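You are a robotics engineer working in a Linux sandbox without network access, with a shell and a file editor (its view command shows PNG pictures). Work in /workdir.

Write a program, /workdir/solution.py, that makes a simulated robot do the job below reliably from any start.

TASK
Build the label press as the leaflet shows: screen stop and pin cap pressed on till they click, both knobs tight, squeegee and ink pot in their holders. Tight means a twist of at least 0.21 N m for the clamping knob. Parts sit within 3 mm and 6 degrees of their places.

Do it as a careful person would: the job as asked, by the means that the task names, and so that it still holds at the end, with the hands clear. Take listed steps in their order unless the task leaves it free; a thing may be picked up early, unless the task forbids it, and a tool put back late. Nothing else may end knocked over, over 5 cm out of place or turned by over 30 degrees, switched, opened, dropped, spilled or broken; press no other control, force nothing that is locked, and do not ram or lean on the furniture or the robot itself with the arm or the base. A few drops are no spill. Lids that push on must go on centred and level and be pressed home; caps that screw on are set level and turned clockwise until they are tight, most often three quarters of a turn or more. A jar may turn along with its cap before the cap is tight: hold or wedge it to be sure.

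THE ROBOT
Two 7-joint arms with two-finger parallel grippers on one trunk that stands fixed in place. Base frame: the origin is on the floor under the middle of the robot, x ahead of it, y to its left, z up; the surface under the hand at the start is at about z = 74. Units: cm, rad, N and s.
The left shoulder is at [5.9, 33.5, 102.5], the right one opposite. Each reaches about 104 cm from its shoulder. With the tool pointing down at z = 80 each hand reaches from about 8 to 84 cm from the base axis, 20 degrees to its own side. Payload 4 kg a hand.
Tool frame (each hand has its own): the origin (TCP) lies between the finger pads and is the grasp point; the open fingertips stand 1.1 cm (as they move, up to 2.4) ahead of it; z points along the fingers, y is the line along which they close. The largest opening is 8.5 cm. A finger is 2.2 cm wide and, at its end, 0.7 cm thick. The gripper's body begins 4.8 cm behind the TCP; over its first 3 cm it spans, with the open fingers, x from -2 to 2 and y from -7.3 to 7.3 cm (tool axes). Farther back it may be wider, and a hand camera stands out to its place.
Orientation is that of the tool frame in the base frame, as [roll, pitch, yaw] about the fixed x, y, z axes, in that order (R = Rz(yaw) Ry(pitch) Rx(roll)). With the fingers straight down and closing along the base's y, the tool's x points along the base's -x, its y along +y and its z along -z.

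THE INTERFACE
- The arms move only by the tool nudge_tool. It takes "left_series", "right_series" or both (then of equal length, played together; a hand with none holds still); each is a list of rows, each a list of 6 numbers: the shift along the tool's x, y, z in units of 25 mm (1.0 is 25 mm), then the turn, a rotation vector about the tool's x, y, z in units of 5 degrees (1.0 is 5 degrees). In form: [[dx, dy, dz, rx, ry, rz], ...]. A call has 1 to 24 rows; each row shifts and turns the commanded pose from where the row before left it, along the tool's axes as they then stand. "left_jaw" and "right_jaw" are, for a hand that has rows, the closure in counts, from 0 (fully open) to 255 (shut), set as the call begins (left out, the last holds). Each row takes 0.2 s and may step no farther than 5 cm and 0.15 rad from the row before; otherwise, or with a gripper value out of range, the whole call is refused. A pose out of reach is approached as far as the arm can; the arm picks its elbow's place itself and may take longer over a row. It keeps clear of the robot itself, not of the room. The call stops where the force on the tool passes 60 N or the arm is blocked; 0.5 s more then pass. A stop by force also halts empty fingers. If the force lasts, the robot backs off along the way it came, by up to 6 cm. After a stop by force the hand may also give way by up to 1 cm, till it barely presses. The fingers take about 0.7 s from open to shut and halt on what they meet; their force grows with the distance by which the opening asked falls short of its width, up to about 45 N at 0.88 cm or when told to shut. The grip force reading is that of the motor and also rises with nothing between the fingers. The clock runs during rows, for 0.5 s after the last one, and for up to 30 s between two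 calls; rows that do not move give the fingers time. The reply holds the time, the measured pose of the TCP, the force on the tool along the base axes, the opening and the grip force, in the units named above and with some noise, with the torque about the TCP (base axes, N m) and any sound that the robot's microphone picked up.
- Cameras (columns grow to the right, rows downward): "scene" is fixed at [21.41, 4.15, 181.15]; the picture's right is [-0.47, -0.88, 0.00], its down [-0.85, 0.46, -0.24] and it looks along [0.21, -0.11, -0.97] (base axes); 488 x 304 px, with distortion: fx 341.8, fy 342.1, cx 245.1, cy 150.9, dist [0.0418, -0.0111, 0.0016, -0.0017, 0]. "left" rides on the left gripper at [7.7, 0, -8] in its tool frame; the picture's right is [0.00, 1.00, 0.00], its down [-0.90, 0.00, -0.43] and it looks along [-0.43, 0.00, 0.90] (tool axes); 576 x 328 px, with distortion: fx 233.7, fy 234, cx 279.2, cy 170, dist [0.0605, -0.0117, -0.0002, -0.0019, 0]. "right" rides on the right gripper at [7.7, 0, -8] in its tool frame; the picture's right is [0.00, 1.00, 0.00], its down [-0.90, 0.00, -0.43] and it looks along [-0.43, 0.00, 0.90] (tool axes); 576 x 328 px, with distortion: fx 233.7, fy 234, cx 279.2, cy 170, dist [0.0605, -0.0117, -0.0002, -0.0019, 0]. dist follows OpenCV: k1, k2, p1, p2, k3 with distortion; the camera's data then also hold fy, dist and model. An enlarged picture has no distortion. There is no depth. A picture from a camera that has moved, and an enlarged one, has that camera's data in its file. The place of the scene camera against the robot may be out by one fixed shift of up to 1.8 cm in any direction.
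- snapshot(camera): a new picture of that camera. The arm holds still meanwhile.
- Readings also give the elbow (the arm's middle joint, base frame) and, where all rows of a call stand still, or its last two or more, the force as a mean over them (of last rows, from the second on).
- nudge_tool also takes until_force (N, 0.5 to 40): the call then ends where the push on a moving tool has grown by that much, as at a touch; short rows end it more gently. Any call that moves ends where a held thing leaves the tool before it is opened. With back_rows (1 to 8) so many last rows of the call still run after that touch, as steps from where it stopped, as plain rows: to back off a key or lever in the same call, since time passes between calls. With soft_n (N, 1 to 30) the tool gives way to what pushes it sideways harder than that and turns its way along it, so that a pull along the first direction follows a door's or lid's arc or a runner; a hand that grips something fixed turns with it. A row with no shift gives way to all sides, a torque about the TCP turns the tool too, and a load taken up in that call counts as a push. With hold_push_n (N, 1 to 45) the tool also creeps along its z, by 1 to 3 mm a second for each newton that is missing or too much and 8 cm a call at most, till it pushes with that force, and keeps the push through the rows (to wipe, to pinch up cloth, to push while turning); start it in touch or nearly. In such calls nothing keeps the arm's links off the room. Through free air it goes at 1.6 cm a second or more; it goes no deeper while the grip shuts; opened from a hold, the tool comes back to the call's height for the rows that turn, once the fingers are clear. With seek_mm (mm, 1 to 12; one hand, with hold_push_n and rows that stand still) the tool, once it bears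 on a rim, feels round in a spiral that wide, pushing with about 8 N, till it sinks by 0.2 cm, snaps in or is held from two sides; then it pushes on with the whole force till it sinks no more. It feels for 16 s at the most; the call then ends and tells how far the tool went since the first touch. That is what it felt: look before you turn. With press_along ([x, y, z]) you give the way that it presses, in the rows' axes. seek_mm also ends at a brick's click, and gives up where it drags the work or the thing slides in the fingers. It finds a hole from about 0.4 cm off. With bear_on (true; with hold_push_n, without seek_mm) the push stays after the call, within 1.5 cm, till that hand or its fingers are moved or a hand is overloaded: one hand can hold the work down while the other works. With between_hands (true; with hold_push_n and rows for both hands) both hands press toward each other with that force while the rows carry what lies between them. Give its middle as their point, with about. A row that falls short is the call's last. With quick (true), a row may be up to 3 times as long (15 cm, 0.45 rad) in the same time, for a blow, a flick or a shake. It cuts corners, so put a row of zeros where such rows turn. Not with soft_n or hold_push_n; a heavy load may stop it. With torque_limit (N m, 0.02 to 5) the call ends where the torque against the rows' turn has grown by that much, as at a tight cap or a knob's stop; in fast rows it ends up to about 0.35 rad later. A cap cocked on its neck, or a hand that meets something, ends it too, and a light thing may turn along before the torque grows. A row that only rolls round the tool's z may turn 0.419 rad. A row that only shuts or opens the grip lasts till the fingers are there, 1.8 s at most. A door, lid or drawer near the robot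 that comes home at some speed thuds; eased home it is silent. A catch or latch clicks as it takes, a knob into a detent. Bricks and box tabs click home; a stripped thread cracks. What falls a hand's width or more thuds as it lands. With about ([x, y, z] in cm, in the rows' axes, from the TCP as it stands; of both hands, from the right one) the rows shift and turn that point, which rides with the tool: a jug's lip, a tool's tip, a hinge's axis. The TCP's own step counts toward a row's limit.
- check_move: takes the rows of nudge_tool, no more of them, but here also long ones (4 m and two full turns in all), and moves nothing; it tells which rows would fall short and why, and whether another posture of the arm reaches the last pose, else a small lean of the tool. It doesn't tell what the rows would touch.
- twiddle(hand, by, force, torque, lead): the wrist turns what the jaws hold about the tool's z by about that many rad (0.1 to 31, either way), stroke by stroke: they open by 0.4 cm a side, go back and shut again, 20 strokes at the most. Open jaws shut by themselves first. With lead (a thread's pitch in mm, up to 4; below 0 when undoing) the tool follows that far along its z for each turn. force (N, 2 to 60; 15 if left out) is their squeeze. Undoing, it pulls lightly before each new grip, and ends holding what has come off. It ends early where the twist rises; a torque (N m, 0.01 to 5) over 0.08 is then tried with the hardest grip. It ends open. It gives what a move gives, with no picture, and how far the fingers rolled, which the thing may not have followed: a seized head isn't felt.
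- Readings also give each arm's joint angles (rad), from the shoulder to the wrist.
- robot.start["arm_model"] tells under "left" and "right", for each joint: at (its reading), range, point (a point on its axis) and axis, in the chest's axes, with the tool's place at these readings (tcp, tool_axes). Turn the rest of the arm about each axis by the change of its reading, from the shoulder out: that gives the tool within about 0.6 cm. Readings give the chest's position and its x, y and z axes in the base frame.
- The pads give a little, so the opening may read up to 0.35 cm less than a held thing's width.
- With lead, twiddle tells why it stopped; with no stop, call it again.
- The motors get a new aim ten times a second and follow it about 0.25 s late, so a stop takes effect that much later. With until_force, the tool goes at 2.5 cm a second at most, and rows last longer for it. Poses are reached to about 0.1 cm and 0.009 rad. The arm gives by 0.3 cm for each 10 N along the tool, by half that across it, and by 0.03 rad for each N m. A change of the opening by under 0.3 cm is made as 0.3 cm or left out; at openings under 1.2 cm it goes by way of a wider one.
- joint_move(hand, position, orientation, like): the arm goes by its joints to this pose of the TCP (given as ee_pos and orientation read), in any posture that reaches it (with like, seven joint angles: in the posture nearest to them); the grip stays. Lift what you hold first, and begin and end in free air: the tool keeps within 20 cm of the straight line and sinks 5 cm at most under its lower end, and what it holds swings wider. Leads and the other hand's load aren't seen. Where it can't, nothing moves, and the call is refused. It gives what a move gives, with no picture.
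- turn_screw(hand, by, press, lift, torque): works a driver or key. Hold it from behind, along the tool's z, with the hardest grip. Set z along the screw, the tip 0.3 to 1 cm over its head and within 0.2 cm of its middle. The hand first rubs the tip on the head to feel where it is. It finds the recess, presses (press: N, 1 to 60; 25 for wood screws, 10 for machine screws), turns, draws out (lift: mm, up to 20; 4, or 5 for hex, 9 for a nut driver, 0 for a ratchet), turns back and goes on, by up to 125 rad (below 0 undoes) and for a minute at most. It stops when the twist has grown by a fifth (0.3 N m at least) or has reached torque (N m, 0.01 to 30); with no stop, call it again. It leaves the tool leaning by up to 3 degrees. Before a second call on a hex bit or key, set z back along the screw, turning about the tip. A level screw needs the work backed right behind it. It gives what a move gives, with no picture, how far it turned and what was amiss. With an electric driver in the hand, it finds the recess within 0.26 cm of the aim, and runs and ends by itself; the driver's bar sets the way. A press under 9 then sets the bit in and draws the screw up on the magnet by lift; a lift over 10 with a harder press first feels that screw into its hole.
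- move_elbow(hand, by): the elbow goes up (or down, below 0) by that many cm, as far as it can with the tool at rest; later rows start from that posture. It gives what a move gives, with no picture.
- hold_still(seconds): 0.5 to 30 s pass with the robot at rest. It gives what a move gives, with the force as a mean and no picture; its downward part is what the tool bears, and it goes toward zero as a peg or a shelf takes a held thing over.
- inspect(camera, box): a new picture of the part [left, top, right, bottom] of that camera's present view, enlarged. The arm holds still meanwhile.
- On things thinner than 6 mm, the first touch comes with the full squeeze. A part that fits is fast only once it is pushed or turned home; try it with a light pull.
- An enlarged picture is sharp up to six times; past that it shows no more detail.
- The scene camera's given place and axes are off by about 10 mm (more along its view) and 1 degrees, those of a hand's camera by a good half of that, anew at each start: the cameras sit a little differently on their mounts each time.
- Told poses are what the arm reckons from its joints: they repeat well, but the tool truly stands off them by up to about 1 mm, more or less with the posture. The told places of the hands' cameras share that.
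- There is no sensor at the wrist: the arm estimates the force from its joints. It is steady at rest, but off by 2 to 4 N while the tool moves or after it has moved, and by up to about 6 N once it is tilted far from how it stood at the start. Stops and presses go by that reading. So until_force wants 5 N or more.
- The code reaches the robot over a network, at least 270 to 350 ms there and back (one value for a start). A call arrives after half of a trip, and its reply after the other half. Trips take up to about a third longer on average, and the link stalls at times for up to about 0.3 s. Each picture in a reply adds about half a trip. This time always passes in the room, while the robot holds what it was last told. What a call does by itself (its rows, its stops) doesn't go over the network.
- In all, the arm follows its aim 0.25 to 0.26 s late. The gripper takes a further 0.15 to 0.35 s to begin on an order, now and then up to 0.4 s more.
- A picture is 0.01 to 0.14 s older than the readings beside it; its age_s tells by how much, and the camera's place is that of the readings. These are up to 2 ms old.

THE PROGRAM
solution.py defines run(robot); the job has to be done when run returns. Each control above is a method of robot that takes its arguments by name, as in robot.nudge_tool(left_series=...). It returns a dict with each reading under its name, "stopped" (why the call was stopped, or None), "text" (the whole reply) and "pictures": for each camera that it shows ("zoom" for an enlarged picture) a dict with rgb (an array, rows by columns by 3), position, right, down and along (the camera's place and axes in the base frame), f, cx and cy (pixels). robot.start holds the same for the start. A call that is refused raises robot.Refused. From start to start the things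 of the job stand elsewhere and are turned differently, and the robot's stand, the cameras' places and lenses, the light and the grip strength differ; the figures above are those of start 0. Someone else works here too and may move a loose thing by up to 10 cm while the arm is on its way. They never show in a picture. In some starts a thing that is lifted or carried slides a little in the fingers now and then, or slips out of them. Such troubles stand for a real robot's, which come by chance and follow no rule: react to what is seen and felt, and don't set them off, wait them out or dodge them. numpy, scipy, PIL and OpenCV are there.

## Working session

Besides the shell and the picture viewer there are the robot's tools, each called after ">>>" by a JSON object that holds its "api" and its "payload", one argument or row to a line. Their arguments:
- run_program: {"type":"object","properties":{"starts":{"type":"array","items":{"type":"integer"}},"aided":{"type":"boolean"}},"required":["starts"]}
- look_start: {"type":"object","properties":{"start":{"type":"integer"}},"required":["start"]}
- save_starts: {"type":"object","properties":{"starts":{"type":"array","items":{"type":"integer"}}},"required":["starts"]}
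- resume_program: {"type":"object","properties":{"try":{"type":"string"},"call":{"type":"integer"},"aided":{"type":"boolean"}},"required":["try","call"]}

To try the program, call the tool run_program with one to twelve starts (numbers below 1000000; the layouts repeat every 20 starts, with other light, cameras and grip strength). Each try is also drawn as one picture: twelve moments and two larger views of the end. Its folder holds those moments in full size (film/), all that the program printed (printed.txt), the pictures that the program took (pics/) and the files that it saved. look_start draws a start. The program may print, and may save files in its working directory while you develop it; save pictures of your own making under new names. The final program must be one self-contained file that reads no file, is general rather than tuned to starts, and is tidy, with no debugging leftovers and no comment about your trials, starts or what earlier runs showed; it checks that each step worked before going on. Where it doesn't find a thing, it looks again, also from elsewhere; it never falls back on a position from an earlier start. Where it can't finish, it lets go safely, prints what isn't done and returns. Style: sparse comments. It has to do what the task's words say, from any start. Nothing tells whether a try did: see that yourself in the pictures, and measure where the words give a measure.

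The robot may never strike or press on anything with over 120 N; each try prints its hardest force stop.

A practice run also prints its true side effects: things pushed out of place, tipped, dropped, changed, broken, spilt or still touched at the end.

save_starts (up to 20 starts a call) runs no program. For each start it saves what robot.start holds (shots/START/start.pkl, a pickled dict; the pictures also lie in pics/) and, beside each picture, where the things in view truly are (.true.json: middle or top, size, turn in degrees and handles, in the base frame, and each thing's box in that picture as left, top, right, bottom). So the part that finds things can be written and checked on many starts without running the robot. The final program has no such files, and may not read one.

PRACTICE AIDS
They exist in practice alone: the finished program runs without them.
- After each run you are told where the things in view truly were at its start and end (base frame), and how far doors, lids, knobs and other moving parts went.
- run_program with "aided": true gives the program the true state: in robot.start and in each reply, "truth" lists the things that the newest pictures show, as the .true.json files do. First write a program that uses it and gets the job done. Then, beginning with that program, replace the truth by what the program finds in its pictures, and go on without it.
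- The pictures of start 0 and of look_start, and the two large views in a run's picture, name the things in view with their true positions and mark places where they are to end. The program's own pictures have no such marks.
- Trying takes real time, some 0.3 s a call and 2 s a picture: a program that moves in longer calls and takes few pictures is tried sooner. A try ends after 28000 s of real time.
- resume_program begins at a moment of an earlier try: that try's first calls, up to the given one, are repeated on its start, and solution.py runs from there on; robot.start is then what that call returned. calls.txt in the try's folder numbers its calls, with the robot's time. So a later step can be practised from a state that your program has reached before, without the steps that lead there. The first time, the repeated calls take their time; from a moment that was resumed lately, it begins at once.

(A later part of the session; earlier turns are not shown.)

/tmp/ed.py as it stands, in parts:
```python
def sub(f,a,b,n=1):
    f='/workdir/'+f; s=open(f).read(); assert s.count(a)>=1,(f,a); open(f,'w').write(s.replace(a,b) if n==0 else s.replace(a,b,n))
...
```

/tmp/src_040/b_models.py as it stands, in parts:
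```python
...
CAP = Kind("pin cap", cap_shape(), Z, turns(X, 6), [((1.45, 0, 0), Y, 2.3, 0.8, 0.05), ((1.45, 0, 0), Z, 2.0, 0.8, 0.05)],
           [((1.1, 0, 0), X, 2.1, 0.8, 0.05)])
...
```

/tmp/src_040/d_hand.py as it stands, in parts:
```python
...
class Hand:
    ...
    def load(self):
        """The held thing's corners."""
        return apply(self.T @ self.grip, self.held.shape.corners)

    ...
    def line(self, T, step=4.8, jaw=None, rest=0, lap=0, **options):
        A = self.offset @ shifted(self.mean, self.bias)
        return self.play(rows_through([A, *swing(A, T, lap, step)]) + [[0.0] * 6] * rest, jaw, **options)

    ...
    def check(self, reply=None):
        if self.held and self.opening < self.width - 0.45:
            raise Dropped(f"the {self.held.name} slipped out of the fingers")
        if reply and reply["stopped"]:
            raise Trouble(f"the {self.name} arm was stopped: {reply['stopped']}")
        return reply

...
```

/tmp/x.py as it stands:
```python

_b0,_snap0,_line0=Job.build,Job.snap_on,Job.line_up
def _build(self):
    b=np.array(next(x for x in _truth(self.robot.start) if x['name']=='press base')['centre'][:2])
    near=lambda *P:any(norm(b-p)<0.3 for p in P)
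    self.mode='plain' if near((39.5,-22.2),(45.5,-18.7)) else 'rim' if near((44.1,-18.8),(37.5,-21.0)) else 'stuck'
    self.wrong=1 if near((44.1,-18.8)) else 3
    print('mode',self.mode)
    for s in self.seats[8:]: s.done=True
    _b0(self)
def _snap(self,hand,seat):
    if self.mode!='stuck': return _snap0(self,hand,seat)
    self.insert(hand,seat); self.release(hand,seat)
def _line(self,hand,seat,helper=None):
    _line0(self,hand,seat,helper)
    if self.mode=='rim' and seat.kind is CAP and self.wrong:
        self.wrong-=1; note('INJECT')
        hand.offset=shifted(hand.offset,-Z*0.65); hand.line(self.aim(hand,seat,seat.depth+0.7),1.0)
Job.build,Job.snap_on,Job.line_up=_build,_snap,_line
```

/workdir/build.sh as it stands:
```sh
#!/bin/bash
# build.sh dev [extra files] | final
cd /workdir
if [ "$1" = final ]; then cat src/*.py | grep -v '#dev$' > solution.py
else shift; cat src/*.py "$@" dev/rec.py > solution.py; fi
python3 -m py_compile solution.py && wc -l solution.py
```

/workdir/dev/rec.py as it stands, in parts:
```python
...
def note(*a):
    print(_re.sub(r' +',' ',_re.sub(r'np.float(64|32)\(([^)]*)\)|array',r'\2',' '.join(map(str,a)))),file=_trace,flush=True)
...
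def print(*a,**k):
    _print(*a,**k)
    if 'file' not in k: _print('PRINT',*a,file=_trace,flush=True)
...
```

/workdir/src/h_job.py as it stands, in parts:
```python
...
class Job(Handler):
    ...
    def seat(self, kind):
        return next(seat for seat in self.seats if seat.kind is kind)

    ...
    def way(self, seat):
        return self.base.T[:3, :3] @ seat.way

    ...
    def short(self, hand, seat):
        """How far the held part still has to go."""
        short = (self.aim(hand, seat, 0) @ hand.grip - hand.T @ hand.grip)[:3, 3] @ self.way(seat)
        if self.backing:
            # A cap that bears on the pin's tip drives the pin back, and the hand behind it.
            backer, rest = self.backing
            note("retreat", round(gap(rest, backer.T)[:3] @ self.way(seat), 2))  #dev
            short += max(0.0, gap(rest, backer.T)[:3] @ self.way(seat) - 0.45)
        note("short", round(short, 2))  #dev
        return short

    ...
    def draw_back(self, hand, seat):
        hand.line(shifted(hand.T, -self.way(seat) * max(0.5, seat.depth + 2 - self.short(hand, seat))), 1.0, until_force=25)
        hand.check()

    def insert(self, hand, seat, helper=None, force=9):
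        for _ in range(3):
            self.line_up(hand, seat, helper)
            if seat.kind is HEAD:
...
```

```bash
cd /workdir; for s in 715 711 704 709 712 700 707 719; do f=runs/043_start$s/trace.txt; echo "$s snaps $(grep -c 'heard: .*snap' $f) | $(grep -n 'heard' $f | sed -e 's/.*# \([0-9]*\) .*heard: \([a-z ,]*\).*/\1:\2/' | tr '\n' ' ') | $(sed -n '/^plan pin cap/,$p' $f | grep '^retreat\|^short\|^squeeze\|^INJECT\|^PRINT' | sed -e 's/retreat /r/' -e 's/short /s/' -e 's/squeeze /F/' | cut -c1-40 | head -44 | tr '\n' ' ')"; done; grep -B7 -A3 -m1 "heard: snap" runs/043_start700/trace.txt | cut -c1-170
```

```text
715 snaps 2 | 178:snap 443:snap  | r0.07 s-0.08 F5.9 F12.4 PRINT The press is built. PRINT # worst 40.59 screen [29.35 -0.92  PRINT # real 894 s, waiting 837 s; robot 
711 snaps 2 | 198:snap 462:snap  | r0.44 s0.51 r0.94 s0.41 r1.02 s0.45 r0.93 s-0.13 F8.1 F11.0 F16.3 PRINT The press is built. PRINT # worst 45.00 pin cap [-0.1   0.06 PRINT # real 1038 s, waiting 976 s; robo 
704 snaps 2 | 168:snap 450:snap  | INJECT r0.5 s0.57 r1.03 s0.49 r1.06 s0.5 r1.41 s0.44 r1.28 s0.5 r1.28 s0.5 r1.02 s0.47 r0.98 s-0.08 F7.0 F11.6 F16.7 F22.2 PRINT The press is built. PRINT # worst 54.18 screen [41.29  2.67  PRINT # real 1158 s, waiting 1100 s; rob 
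709 snaps 2 | 163:snap 593:snap  | PRINT the fingers missed the pin cap INJECT r0.37 s0.64 r0.99 s0.5 r1.04 s0.52 r1.33 s0.47 r1.23 s0.5 r1.23 s0.5 INJECT r1.0 s0.49 r1.32 s0.43 r1.22 s0.48 r1.32 s0.43 r1.23 s0.46 r1.23 s0.46 INJECT r0.94 s0.4 r1.33 s0.24 F13.4 F19.8 F25.8 F31.2 F31.9 F33.1 F37.2 r0.65 s0.28 PRINT the pin cap does not go home PRINT the pin cap is no longer where it  r0.13 
712 snaps 2 | 217:snap 513:snap  | r0.63 s0.42 r0.48 s-0.59 F8.0 F12.2 PRINT The press is built. PRINT # worst 63.11 platen post unseen;  PRINT # real 1124 s, waiting 1062 s; rob 
700 snaps 2 | 193:snap 470:snap  | r0.56 s0.53 r0.34 s-0.42 F5.8 F11.8 PRINT The press is built. PRINT # worst 59.78 platen post unseen;  PRINT # real 919 s, waiting 860 s; robot 
707 snaps 2 | 176:snap 458:snap  | r0.03 s-0.06 F8.0 F13.7 PRINT The press is built. PRINT # worst 54.39 hinge pin [ 0.09 -0. PRINT # real 954 s, waiting 898 s; robot 
719 snaps 2 | 165:snap 439:snap  | r0.31 s0.72 r0.5 s-0.52 F7.5 F14.1 PRINT The press is built. PRINT # worst 40.81 screen [39.26  0.44  PRINT # real 911 s, waiting 856 s; robot 
 # 185 318.6 nudge r1 [40.11, -18.84, 86.8] F[1.8, -1.0, -1.5] w8.53 {'right_jaw': 0} 
 # 186 snap right 
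 # 187 insp right [155, 0, 402, 140]
register [ 0.02 0.049 -0.057 -0.002 -0. 0.002] 0.47 254
examine screen stop [-0.03 -0.034 0.111 0.001 -0.009 -0. ] 0.67 244 0.66 0
 # 190 326.0 nudge r24 [39.77, -16.91, 84.43] F[1.0, -0.4, 1.8] w0.0 {'right_jaw': 255} 
 # 192 328.8 nudge r8 [39.83, -16.92, 82.52] F[0.5, -1.7, 3.3] w0.0 {'until_force': 7} 
 # 193 330.8 nudge r6 [39.86, -16.9, 82.4] F[-2.1, -4.0, 21.2] w0.0 {'hold_push_n': 22, 'press_along': [-0.0, 0.0, 1.0]} heard: snap
 # 194 332.8 nudge r5 [39.79, -16.93, 82.43] F[0.6, -0.9, 1.6] w0.0 {'hold_push_n': 1.5, 'press_along': [0.0, 0.0, 1.0]} 
 # 195 333.9 nudge r2 [39.77, -16.92, 84.45] F[0.1, 0.0, 0.7] w0.0 
 # 196 335.3 nudge r3 [39.74, -16.92, 91.46] F[0.1, -0.5, 0.4] w0.0 
```

```bash
cd /workdir && sed -n '/^INJECT/,/^squeeze/p' runs/043_start704/trace.txt | grep -v "^regard\|^register\|snap right\|insp" | cut -c1-230 | head -40; python3 - <<'EOF'
import pickle
L=pickle.load(open('/workdir/runs/043_start704/log.pkl','rb'))
for n in range(428,450):
    name,kw,r=L[n]
    if isinstance(r,dict) and 'left_ee_pos' in r: print(n,name[:5],'L',r['left_ee_pos'][1],r['left_force'][1],'R',r['right_ee_pos'][1],r['right_force'][1],end=' | ')
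EOF
```

```text
INJECT
 # 428 726.0 nudge r1 [54.22, -29.35, 82.97] F[0.3, -0.4, -1.4] w2.33 
 # 429 729.1 nudge r9 [54.34, -27.88, 83.03] F[0.5, -2.3, -1.3] w2.33 {'until_force': 9} stopped in row 9 (right hand): TOUCH
retreat 0.5
short 0.57
 # 430 733.9 nudge r3 [54.25, -27.18, 83.11] F[0.7, -1.5, -0.5] w2.33 {'hold_push_n': 12, 'press_along': [-0.96, -0.0, 0.27], 'seek_mm': 3} the right tool went since the first touch: [-0.03, 0.52, 0.11] | stopped in row 3 (right h
retreat 1.03
short 0.49
 # 431 735.2 nudge r1 [54.26, -27.25, 83.02] F[0.0, -1.9, -0.9] w2.33 {'until_force': 9} 
retreat 1.06
short 0.5
 # 432 752.8 nudge r3 [54.53, -26.78, 82.88] F[0.6, -8.8, 0.8] w2.33 {'hold_push_n': 12, 'press_along': [-0.96, -0.0, 0.27], 'seek_mm': 4} the right tool went since the first touch: [0.21, 0.33, -0.21]
retreat 1.41
short 0.44
 # 433 754.1 nudge r2 [54.53, -27.05, 82.73] F[-0.2, -4.5, 2.5] w2.33 {'until_force': 9} 
retreat 1.28
short 0.5
retreat 1.28
short 0.5
 # 434 756.2 nudge r3 [54.39, -29.62, 82.7] F[0.9, 1.1, -0.9] w2.33 {'until_force': 25} 
line up [ 0.189 -0.364 0.17 -0.012 0. -0.006]
 # 437 758.9 nudge r1 [54.58, -29.96, 82.82] F[0.1, 1.6, -1.9] w2.33 
line up [-0.412 0.376 -0.16 -0.001 0. 0.001]
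 # 440 761.5 nudge r1 [54.2, -29.56, 82.65] F[2.2, 0.2, -1.6] w2.33 
line up [-0.052 0.171 -0.144 -0.001 0. 0.006]
 # 443 764.4 nudge r1 [54.15, -29.4, 82.51] F[0.1, -1.7, -0.7] w2.33 
 # 444 767.1 nudge r9 [54.17, -27.28, 82.47] F[0.8, -3.0, -1.4] w2.33 {'until_force': 9} 
retreat 1.02
short 0.47
 # 445 784.8 nudge r3 [54.29, -26.74, 82.5] F[0.6, -7.4, 0.6] w2.33 {'hold_push_n': 12, 'press_along': [-0.96, -0.01, 0.27], 'seek_mm': 3} the right tool went since the first touch: [0.06, 0.31, 0.03]
retreat 0.98
short -0.08
 # 446 786.3 nudge l3 [55.12, -8.2, 82.54] F[-0.5, 0.8, 0.4] w0.0 r3 [54.27, -26.74, 82.5] F[0.3, -7.3, 0.6] w2.33 
 # 447 788.8 nudge l8 [55.16, -8.6, 82.54] F[-0.6, 1.8, 0.6] w0.0 r8 [54.19, -26.71, 82.51] F[-1.2, -12.2, 0.1] w2.33 
squeeze 7.0
428 nudge L -9.14 -0.8 R -29.36 -1.0 | 429 nudge L -9.15 -0.8 R -29.35 -0.4 | 430 nudge L -8.67 0.6 R -27.88 -2.3 | 431 nudge L -8.15 0.7 R -27.18 -1.5 | 432 nudge L -8.12 1.2 R -27.25 -1.9 | 433 nudge L -7.77 6.7 R -26.78 -8.8 | 434 nudge L -7.9 4.8 R -27.05 -4.5 | 435 nudge L -8.19 0.3 R -29.62 1.1 | 438 nudge L -8.19 0.2 R -29.96 1.6 | 441 nudge L -8.19 0.3 R -29.56 0.2 | 444 nudge L -8.19 0.2 R -29.4 -1.7 | 445 nudge L -8.16 0.8 R -27.28 -3.0 | 446 nudge L -8.2 0.7 R -26.74 -7.4 | 447 nudge L -8.2 0.8 R -26.74 -7.3 | 448 nudge L -8.6 1.8 R -26.71 -12.2 | 449 nudge L -8.75 6.6 R -26.69 -16.7 | 
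```

```bash
cd /workdir && python3 - <<'EOF'
import sys; sys.path.insert(0,'/tmp')
from ed import sub
H='src/h_job.py'
sub(H,"@ self.way(seat) - 0.45)","@ self.way(seat) - 0.35)")
sub(H,'''1.0, until_force=25)
        hand.check()
''','''1.0, until_force=25)
        hand.check()
        if self.backing:
            backer, rest = self.backing
            backer.line(rest, 0.25, until_force=10)
''')
s=open('/tmp/x.py').read()
s=s.replace("else 'stuck'","else 'roll'").replace("    _line0(self,hand,seat,helper)\n","    if self.mode=='roll' and seat.kind is CAP and self.wrong: self.wrong=0; hand.width+=0.3; note('INJECT roll')\n    _line0(self,hand,seat,helper)\n")
open('/tmp/x.py','w').write(s)
EOF
./build.sh dev /tmp/x.py
```

```text
2846 solution.py
```

>>> {"api": "run_program", "payload": {
  "starts": [709,704,707],
  "aided": true
}}

```text
start 709: the program ran to its end; ended at 947 s after 555 calls; force stops 0; side effects: none; picture: runs/044_start709/film.png
truly, at the start (base frame, cm): press base middle [37.5, -21.0, 77.3], turned -90.0 degrees; platen post middle [19.9, -30.7, 76.0], turned -5.0 degrees; label platen middle [27.1, 22.9, 75.0], turned 95.0 degrees; hinge block middle [28.5, 1.0, 77.7], turned -8.0 degrees; hinge block middle [57.0, -24.2, 77.7], turned -27.0 degrees; press head middle [60.2, -47.3, 75.7], turned 11.0 degrees; hinge pin middle [51.4, 8.4, 76.4], turned 0.0 degrees; printing screen middle [40.7, -56.6, 74.7], turned -24.0 degrees; clamp bar middle [25.4, 12.5, 74.5], turned -22.0 degrees; squeegee middle [40.3, 24.2, 74.9], turned -103.0 degrees; white ink pot middle [55.0, 21.6, 76.0], turned 118.0 degrees; pin cap middle [47.9, -38.6, 75.0], turned 106.0 degrees; screen stop middle [36.3, 15.1, 74.9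], turned -55.0 degrees; clamping knob middle [55.0, -38.9, 75.1], turned 29.0 degrees; clamping knob middle [31.7, -38.2, 75.1], turned 83.0 degrees; leaflet middle [72.3, -18.9, 87.3], turned -88.0 degrees
truly, at the end (base frame, cm): press base middle [37.5, -21.0, 77.3], turned -90.0 degrees; platen post middle [34.3, -21.0, 76.7], turned 90.0 degrees; label platen middle [34.3, -21.0, 78.7], turned -90.0 degrees; hinge block middle [48.0, -15.7, 78.4], turned 90.0 degrees; hinge block middle [48.0, -26.4, 78.4], turned 90.0 degrees; press head middle [46.1, -21.1, 80.9], turned -90.0 degrees; hinge pin middle [48.0, -20.7, 80.4], turned 180.0 degrees; printing screen middle [40.7, -56.6, 74.7], turned -24.0 degrees; clamp bar middle [25.4, 12.5, 74.5], turned -22.0 degrees; squeegee middle [40.3, 24.2, 74.9], turned -103.0 degrees; white ink pot middle [55.0, 21.6, 76.0], turned 118.0 degrees; pin cap middle [48.0, -28.5, 80.4], turned 0.0 degrees; screen stop middle [26.8, -21.0, 77.4], turned 117.0 degrees; clamping knob middle [55.0, -38.9, 75.1], turned 29.0 degrees; clamping knob middle [31.7, -38.2, 75.1], turned 83.0 degrees
mode rim
the pin cap does not go in
the pin cap lies otherwise than was thought
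The press is built.
# worst 56.21 pin cap [ 0.21 -0.04 -0.2 ] t0 y0; screen [35.62  4.59 -6.09] t0 y-24; clamp bar [-33.57 -18.91  -6.55] t0 y-22; knob [20.91 10.4  -7.65] t0 y0; knob [14.91 10.4  -7.65] t0 y0; ink pot [-51.4   22.74  -0.78] t0 y0; squeegee [-35.88   8.05  -3.1 ] t0 y-13
# real 1556 s, waiting 1500 s; robot 946 s

start 704: the program ran to its end; ended at 847 s after 490 calls; force stops 0; side effects: none; picture: runs/044_start704/film.png
truly, at the start (base frame, cm): press base middle [44.1, -18.8, 77.3], turned -92.0 degrees; platen post middle [32.8, 16.5, 76.0], turned -30.0 degrees; label platen middle [34.9, 2.0, 75.0], turned -94.0 degrees; hinge block middle [69.3, 2.6, 77.7], turned -30.0 degrees; hinge block middle [63.2, -23.2, 77.7], turned 74.0 degrees; press head middle [65.3, -47.3, 75.7], turned 41.0 degrees; hinge pin middle [61.4, 8.4, 76.4], turned 0.0 degrees; printing screen middle [43.9, -60.1, 74.7], turned -14.0 degrees; clamp bar middle [46.8, 15.6, 74.5], turned -135.0 degrees; squeegee middle [36.6, 24.3, 74.9], turned -74.0 degrees; white ink pot middle [60.3, 22.2, 76.0], turned -3.0 degrees; pin cap middle [63.9, -37.3, 75.0], turned 125.0 degrees; screen stop middle [49.3, 1.3, 74.9], turned -160.0 degrees; clamping knob middle [34.6, -37.0, 75.1], turned 30.0 degrees; clamping knob middle [53.4, -44.3, 75.1], turned 73.0 degrees; leaflet middle [84.2, -21.2, 87.3], turned -96.0 degrees
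truly, at the end (base frame, cm): press base middle [44.1, -18.8, 77.3], turned -92.0 degrees; platen post middle [40.9, -18.7, 76.7], turned 88.0 degrees; label platen middle [40.9, -18.7, 78.7], turned 88.0 degrees; hinge block middle [54.4, -24.5, 78.4], turned -92.0 degrees; hinge block middle [54.8, -13.8, 78.4], turned -92.0 degrees; press head middle [52.6, -19.0, 80.9], turned -92.0 degrees; hinge pin middle [54.6, -18.8, 80.4], turned -2.0 degrees; printing screen middle [43.9, -60.1, 74.7], turned -14.0 degrees; clamp bar middle [46.8, 15.6, 74.5], turned -135.0 degrees; squeegee middle [36.6, 24.3, 74.9], turned -74.0 degrees; white ink pot middle [60.3, 22.2, 76.0], turned -3.0 degrees; pin cap middle [54.3, -26.5, 80.4], turned -2.0 degrees; screen stop middle [33.4, -18.5, 77.4], turned 23.0 degrees; clamping knob middle [34.6, -37.0, 75.1], turned 30.0 degrees; clamping knob middle [53.4, -44.3, 75.1], turned 73.0 degrees
mode rim
The press is built.
# worst 54.18 screen [41.29  2.69 -6.09] t0 y-12; clamp bar [-34.47  -5.38  -6.55] t0 y-43; knob [ 21.4  -15.92  -7.65] t0 y0; knob [ 15.4  -15.92  -7.65] t0 y0; ink pot [-50.39  19.91  -0.78] t0 y0; squeegee [-33.54  -3.85  -3.1 ] t0 y18
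# real 1363 s, waiting 1313 s; robot 846 s

start 707: the program ran to its end; ended at 880 s after 537 calls; force stops 0; side effects: none; picture: runs/044_start707/film.png
truly, at the start (base frame, cm): press base middle [42.3, -18.0, 77.3], turned -97.0 degrees; platen post middle [33.6, -0.9, 76.0], turned -16.0 degrees; label platen middle [32.0, 8.7, 75.0], turned 150.0 degrees; hinge block middle [45.1, 20.3, 77.7], turned 134.0 degrees; hinge block middle [68.2, -47.4, 77.7], turned -60.0 degrees; press head middle [58.8, -40.2, 75.7], turned 17.0 degrees; hinge pin middle [56.4, 13.4, 76.4], turned 0.0 degrees; printing screen middle [41.7, -58.4, 74.7], turned 122.0 degrees; clamp bar middle [29.2, 31.3, 74.5], turned 50.0 degrees; squeegee middle [41.4, 33.5, 74.9], turned -83.0 degrees; white ink pot middle [33.2, 20.3, 76.0], turned 10.0 degrees; pin cap middle [49.3, -38.5, 75.0], turned 121.0 degrees; screen stop middle [47.2, 5.5, 74.9], turned 93.0 degrees; clamping knob middle [38.3, -36.2, 75.1], turned -17.0 degrees; leaflet middle [79.1, -14.2, 87.3], turned -93.0 degrees
truly, at the end (base frame, cm): press base middle [42.3, -18.0, 77.3], turned -97.0 degrees; platen post middle [39.1, -17.6, 76.7], turned -7.0 degrees; label platen middle [39.1, -17.7, 78.7], turned -97.0 degrees; hinge block middle [53.4, -13.9, 78.4], turned -97.0 degrees; hinge block middle [52.1, -24.6, 78.4], turned 82.0 degrees; press head middle [50.8, -18.9, 80.9], turned -97.0 degrees; hinge pin middle [52.7, -18.9, 80.4], turned -9.0 degrees; printing screen middle [41.7, -58.4, 74.7], turned 122.0 degrees; clamp bar middle [29.2, 31.3, 74.5], turned 50.0 degrees; squeegee middle [41.4, 33.5, 74.9], turned -83.0 degrees; white ink pot middle [33.2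, 20.3, 76.0], turned 10.0 degrees; pin cap middle [51.8, -26.6, 80.4], turned 174.0 degrees; screen stop middle [31.7, -16.8, 77.4], turned 54.0 degrees; clamping knob middle [33.0, -44.6, 75.1], turned 172.0 degrees; clamping knob middle [38.3, -36.2, 75.1], turned -17.0 degrees
mode roll
the fingers missed the platen post
the pin cap has turned in the fingers
the pin cap lies otherwise than was thought
The press is built.
# worst 54.39 screen [40.19  5.78 -6.09] t0 y39; clamp bar [-47.4  -25.85  -6.55] t0 y-33; knob [21.46 -8.82 -7.65] t0 y0; knob [15.46 -8.82 -7.65] t0 y0; ink pot [-45.85  -8.57  -0.78] t0 y0; squeegee [-41.73  -2.    -3.1 ] t0 y14
# real 1212 s, waiting 1155 s; robot 879 s
```

```bash
cd /workdir; for s in 709 704 707; do f=runs/044_start$s/trace.txt; echo "$s snaps $(grep -c 'heard: .*snap' $f) | $(sed -n '/^plan pin cap/,$p' $f | grep '^retreat\|^short\|^squeeze\|^INJECT\|^PRINT' | grep -v '# ' | sed -e 's/retreat /r/' -e 's/short /s/' -e 's/squeeze /F/' | cut -c1-50 | head -64 | tr '\n' ' ')"; done; grep -c Traceback runs/044_*/trace.txt
```

```text
709 snaps 2 | INJECT r0.17 s0.93 r0.76 s0.69 r0.96 s0.71 r1.25 s0.66 r1.16 s0.66 r1.16 s0.66 INJECT r0.93 s0.7 r1.31 s0.67 r1.18 s0.67 r1.26 s0.66 r1.18 s0.68 r1.18 s0.68 INJECT r0.32 s0.78 r0.81 s0.69 r0.92 s0.68 r0.82 s0.68 r0.88 s0.68 r0.88 s0.68 r0.3 s2.04 PRINT the pin cap does not go in PRINT the pin cap lies otherwise than was thought r0.01 s-0.07 F8.1 F12.9 PRINT The press is built. 
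704 snaps 2 | INJECT r0.3 s0.72 r1.1 s0.66 r1.14 s0.7 r1.41 s0.64 r1.36 s0.69 r1.36 s0.69 r1.11 s0.64 r0.98 s0.05 F8.3 F12.5 F17.1 F21.8 PRINT The press is built. 
707 snaps 2 | INJECT roll r0.0 s3.35 PRINT the pin cap has turned in the fingers PRINT the pin cap lies otherwise than was thought r0.49 s0.44 r0.2 s-0.41 F5.9 F10.1 PRINT The press is built. 
runs/044_start704/trace.txt:0
runs/044_start707/trace.txt:0
runs/044_start709/trace.txt:0
```

```bash
cd /workdir && ./build.sh final && python3 /tmp/unused.py; grep -n "truth\|open(\|pickle\|#dev\|imwrite\|np.save\|note(\|checkpoint" solution.py; cp solution.py /tmp/final_045.py && rm -rf /tmp/src_045 && cp -r src /tmp/src_045; md5sum solution.py
```

```text
2676 solution.py
def run
attrs set()
note 0 max line 140 0
19894c14e02250673c71668cd024d872  solution.py
```

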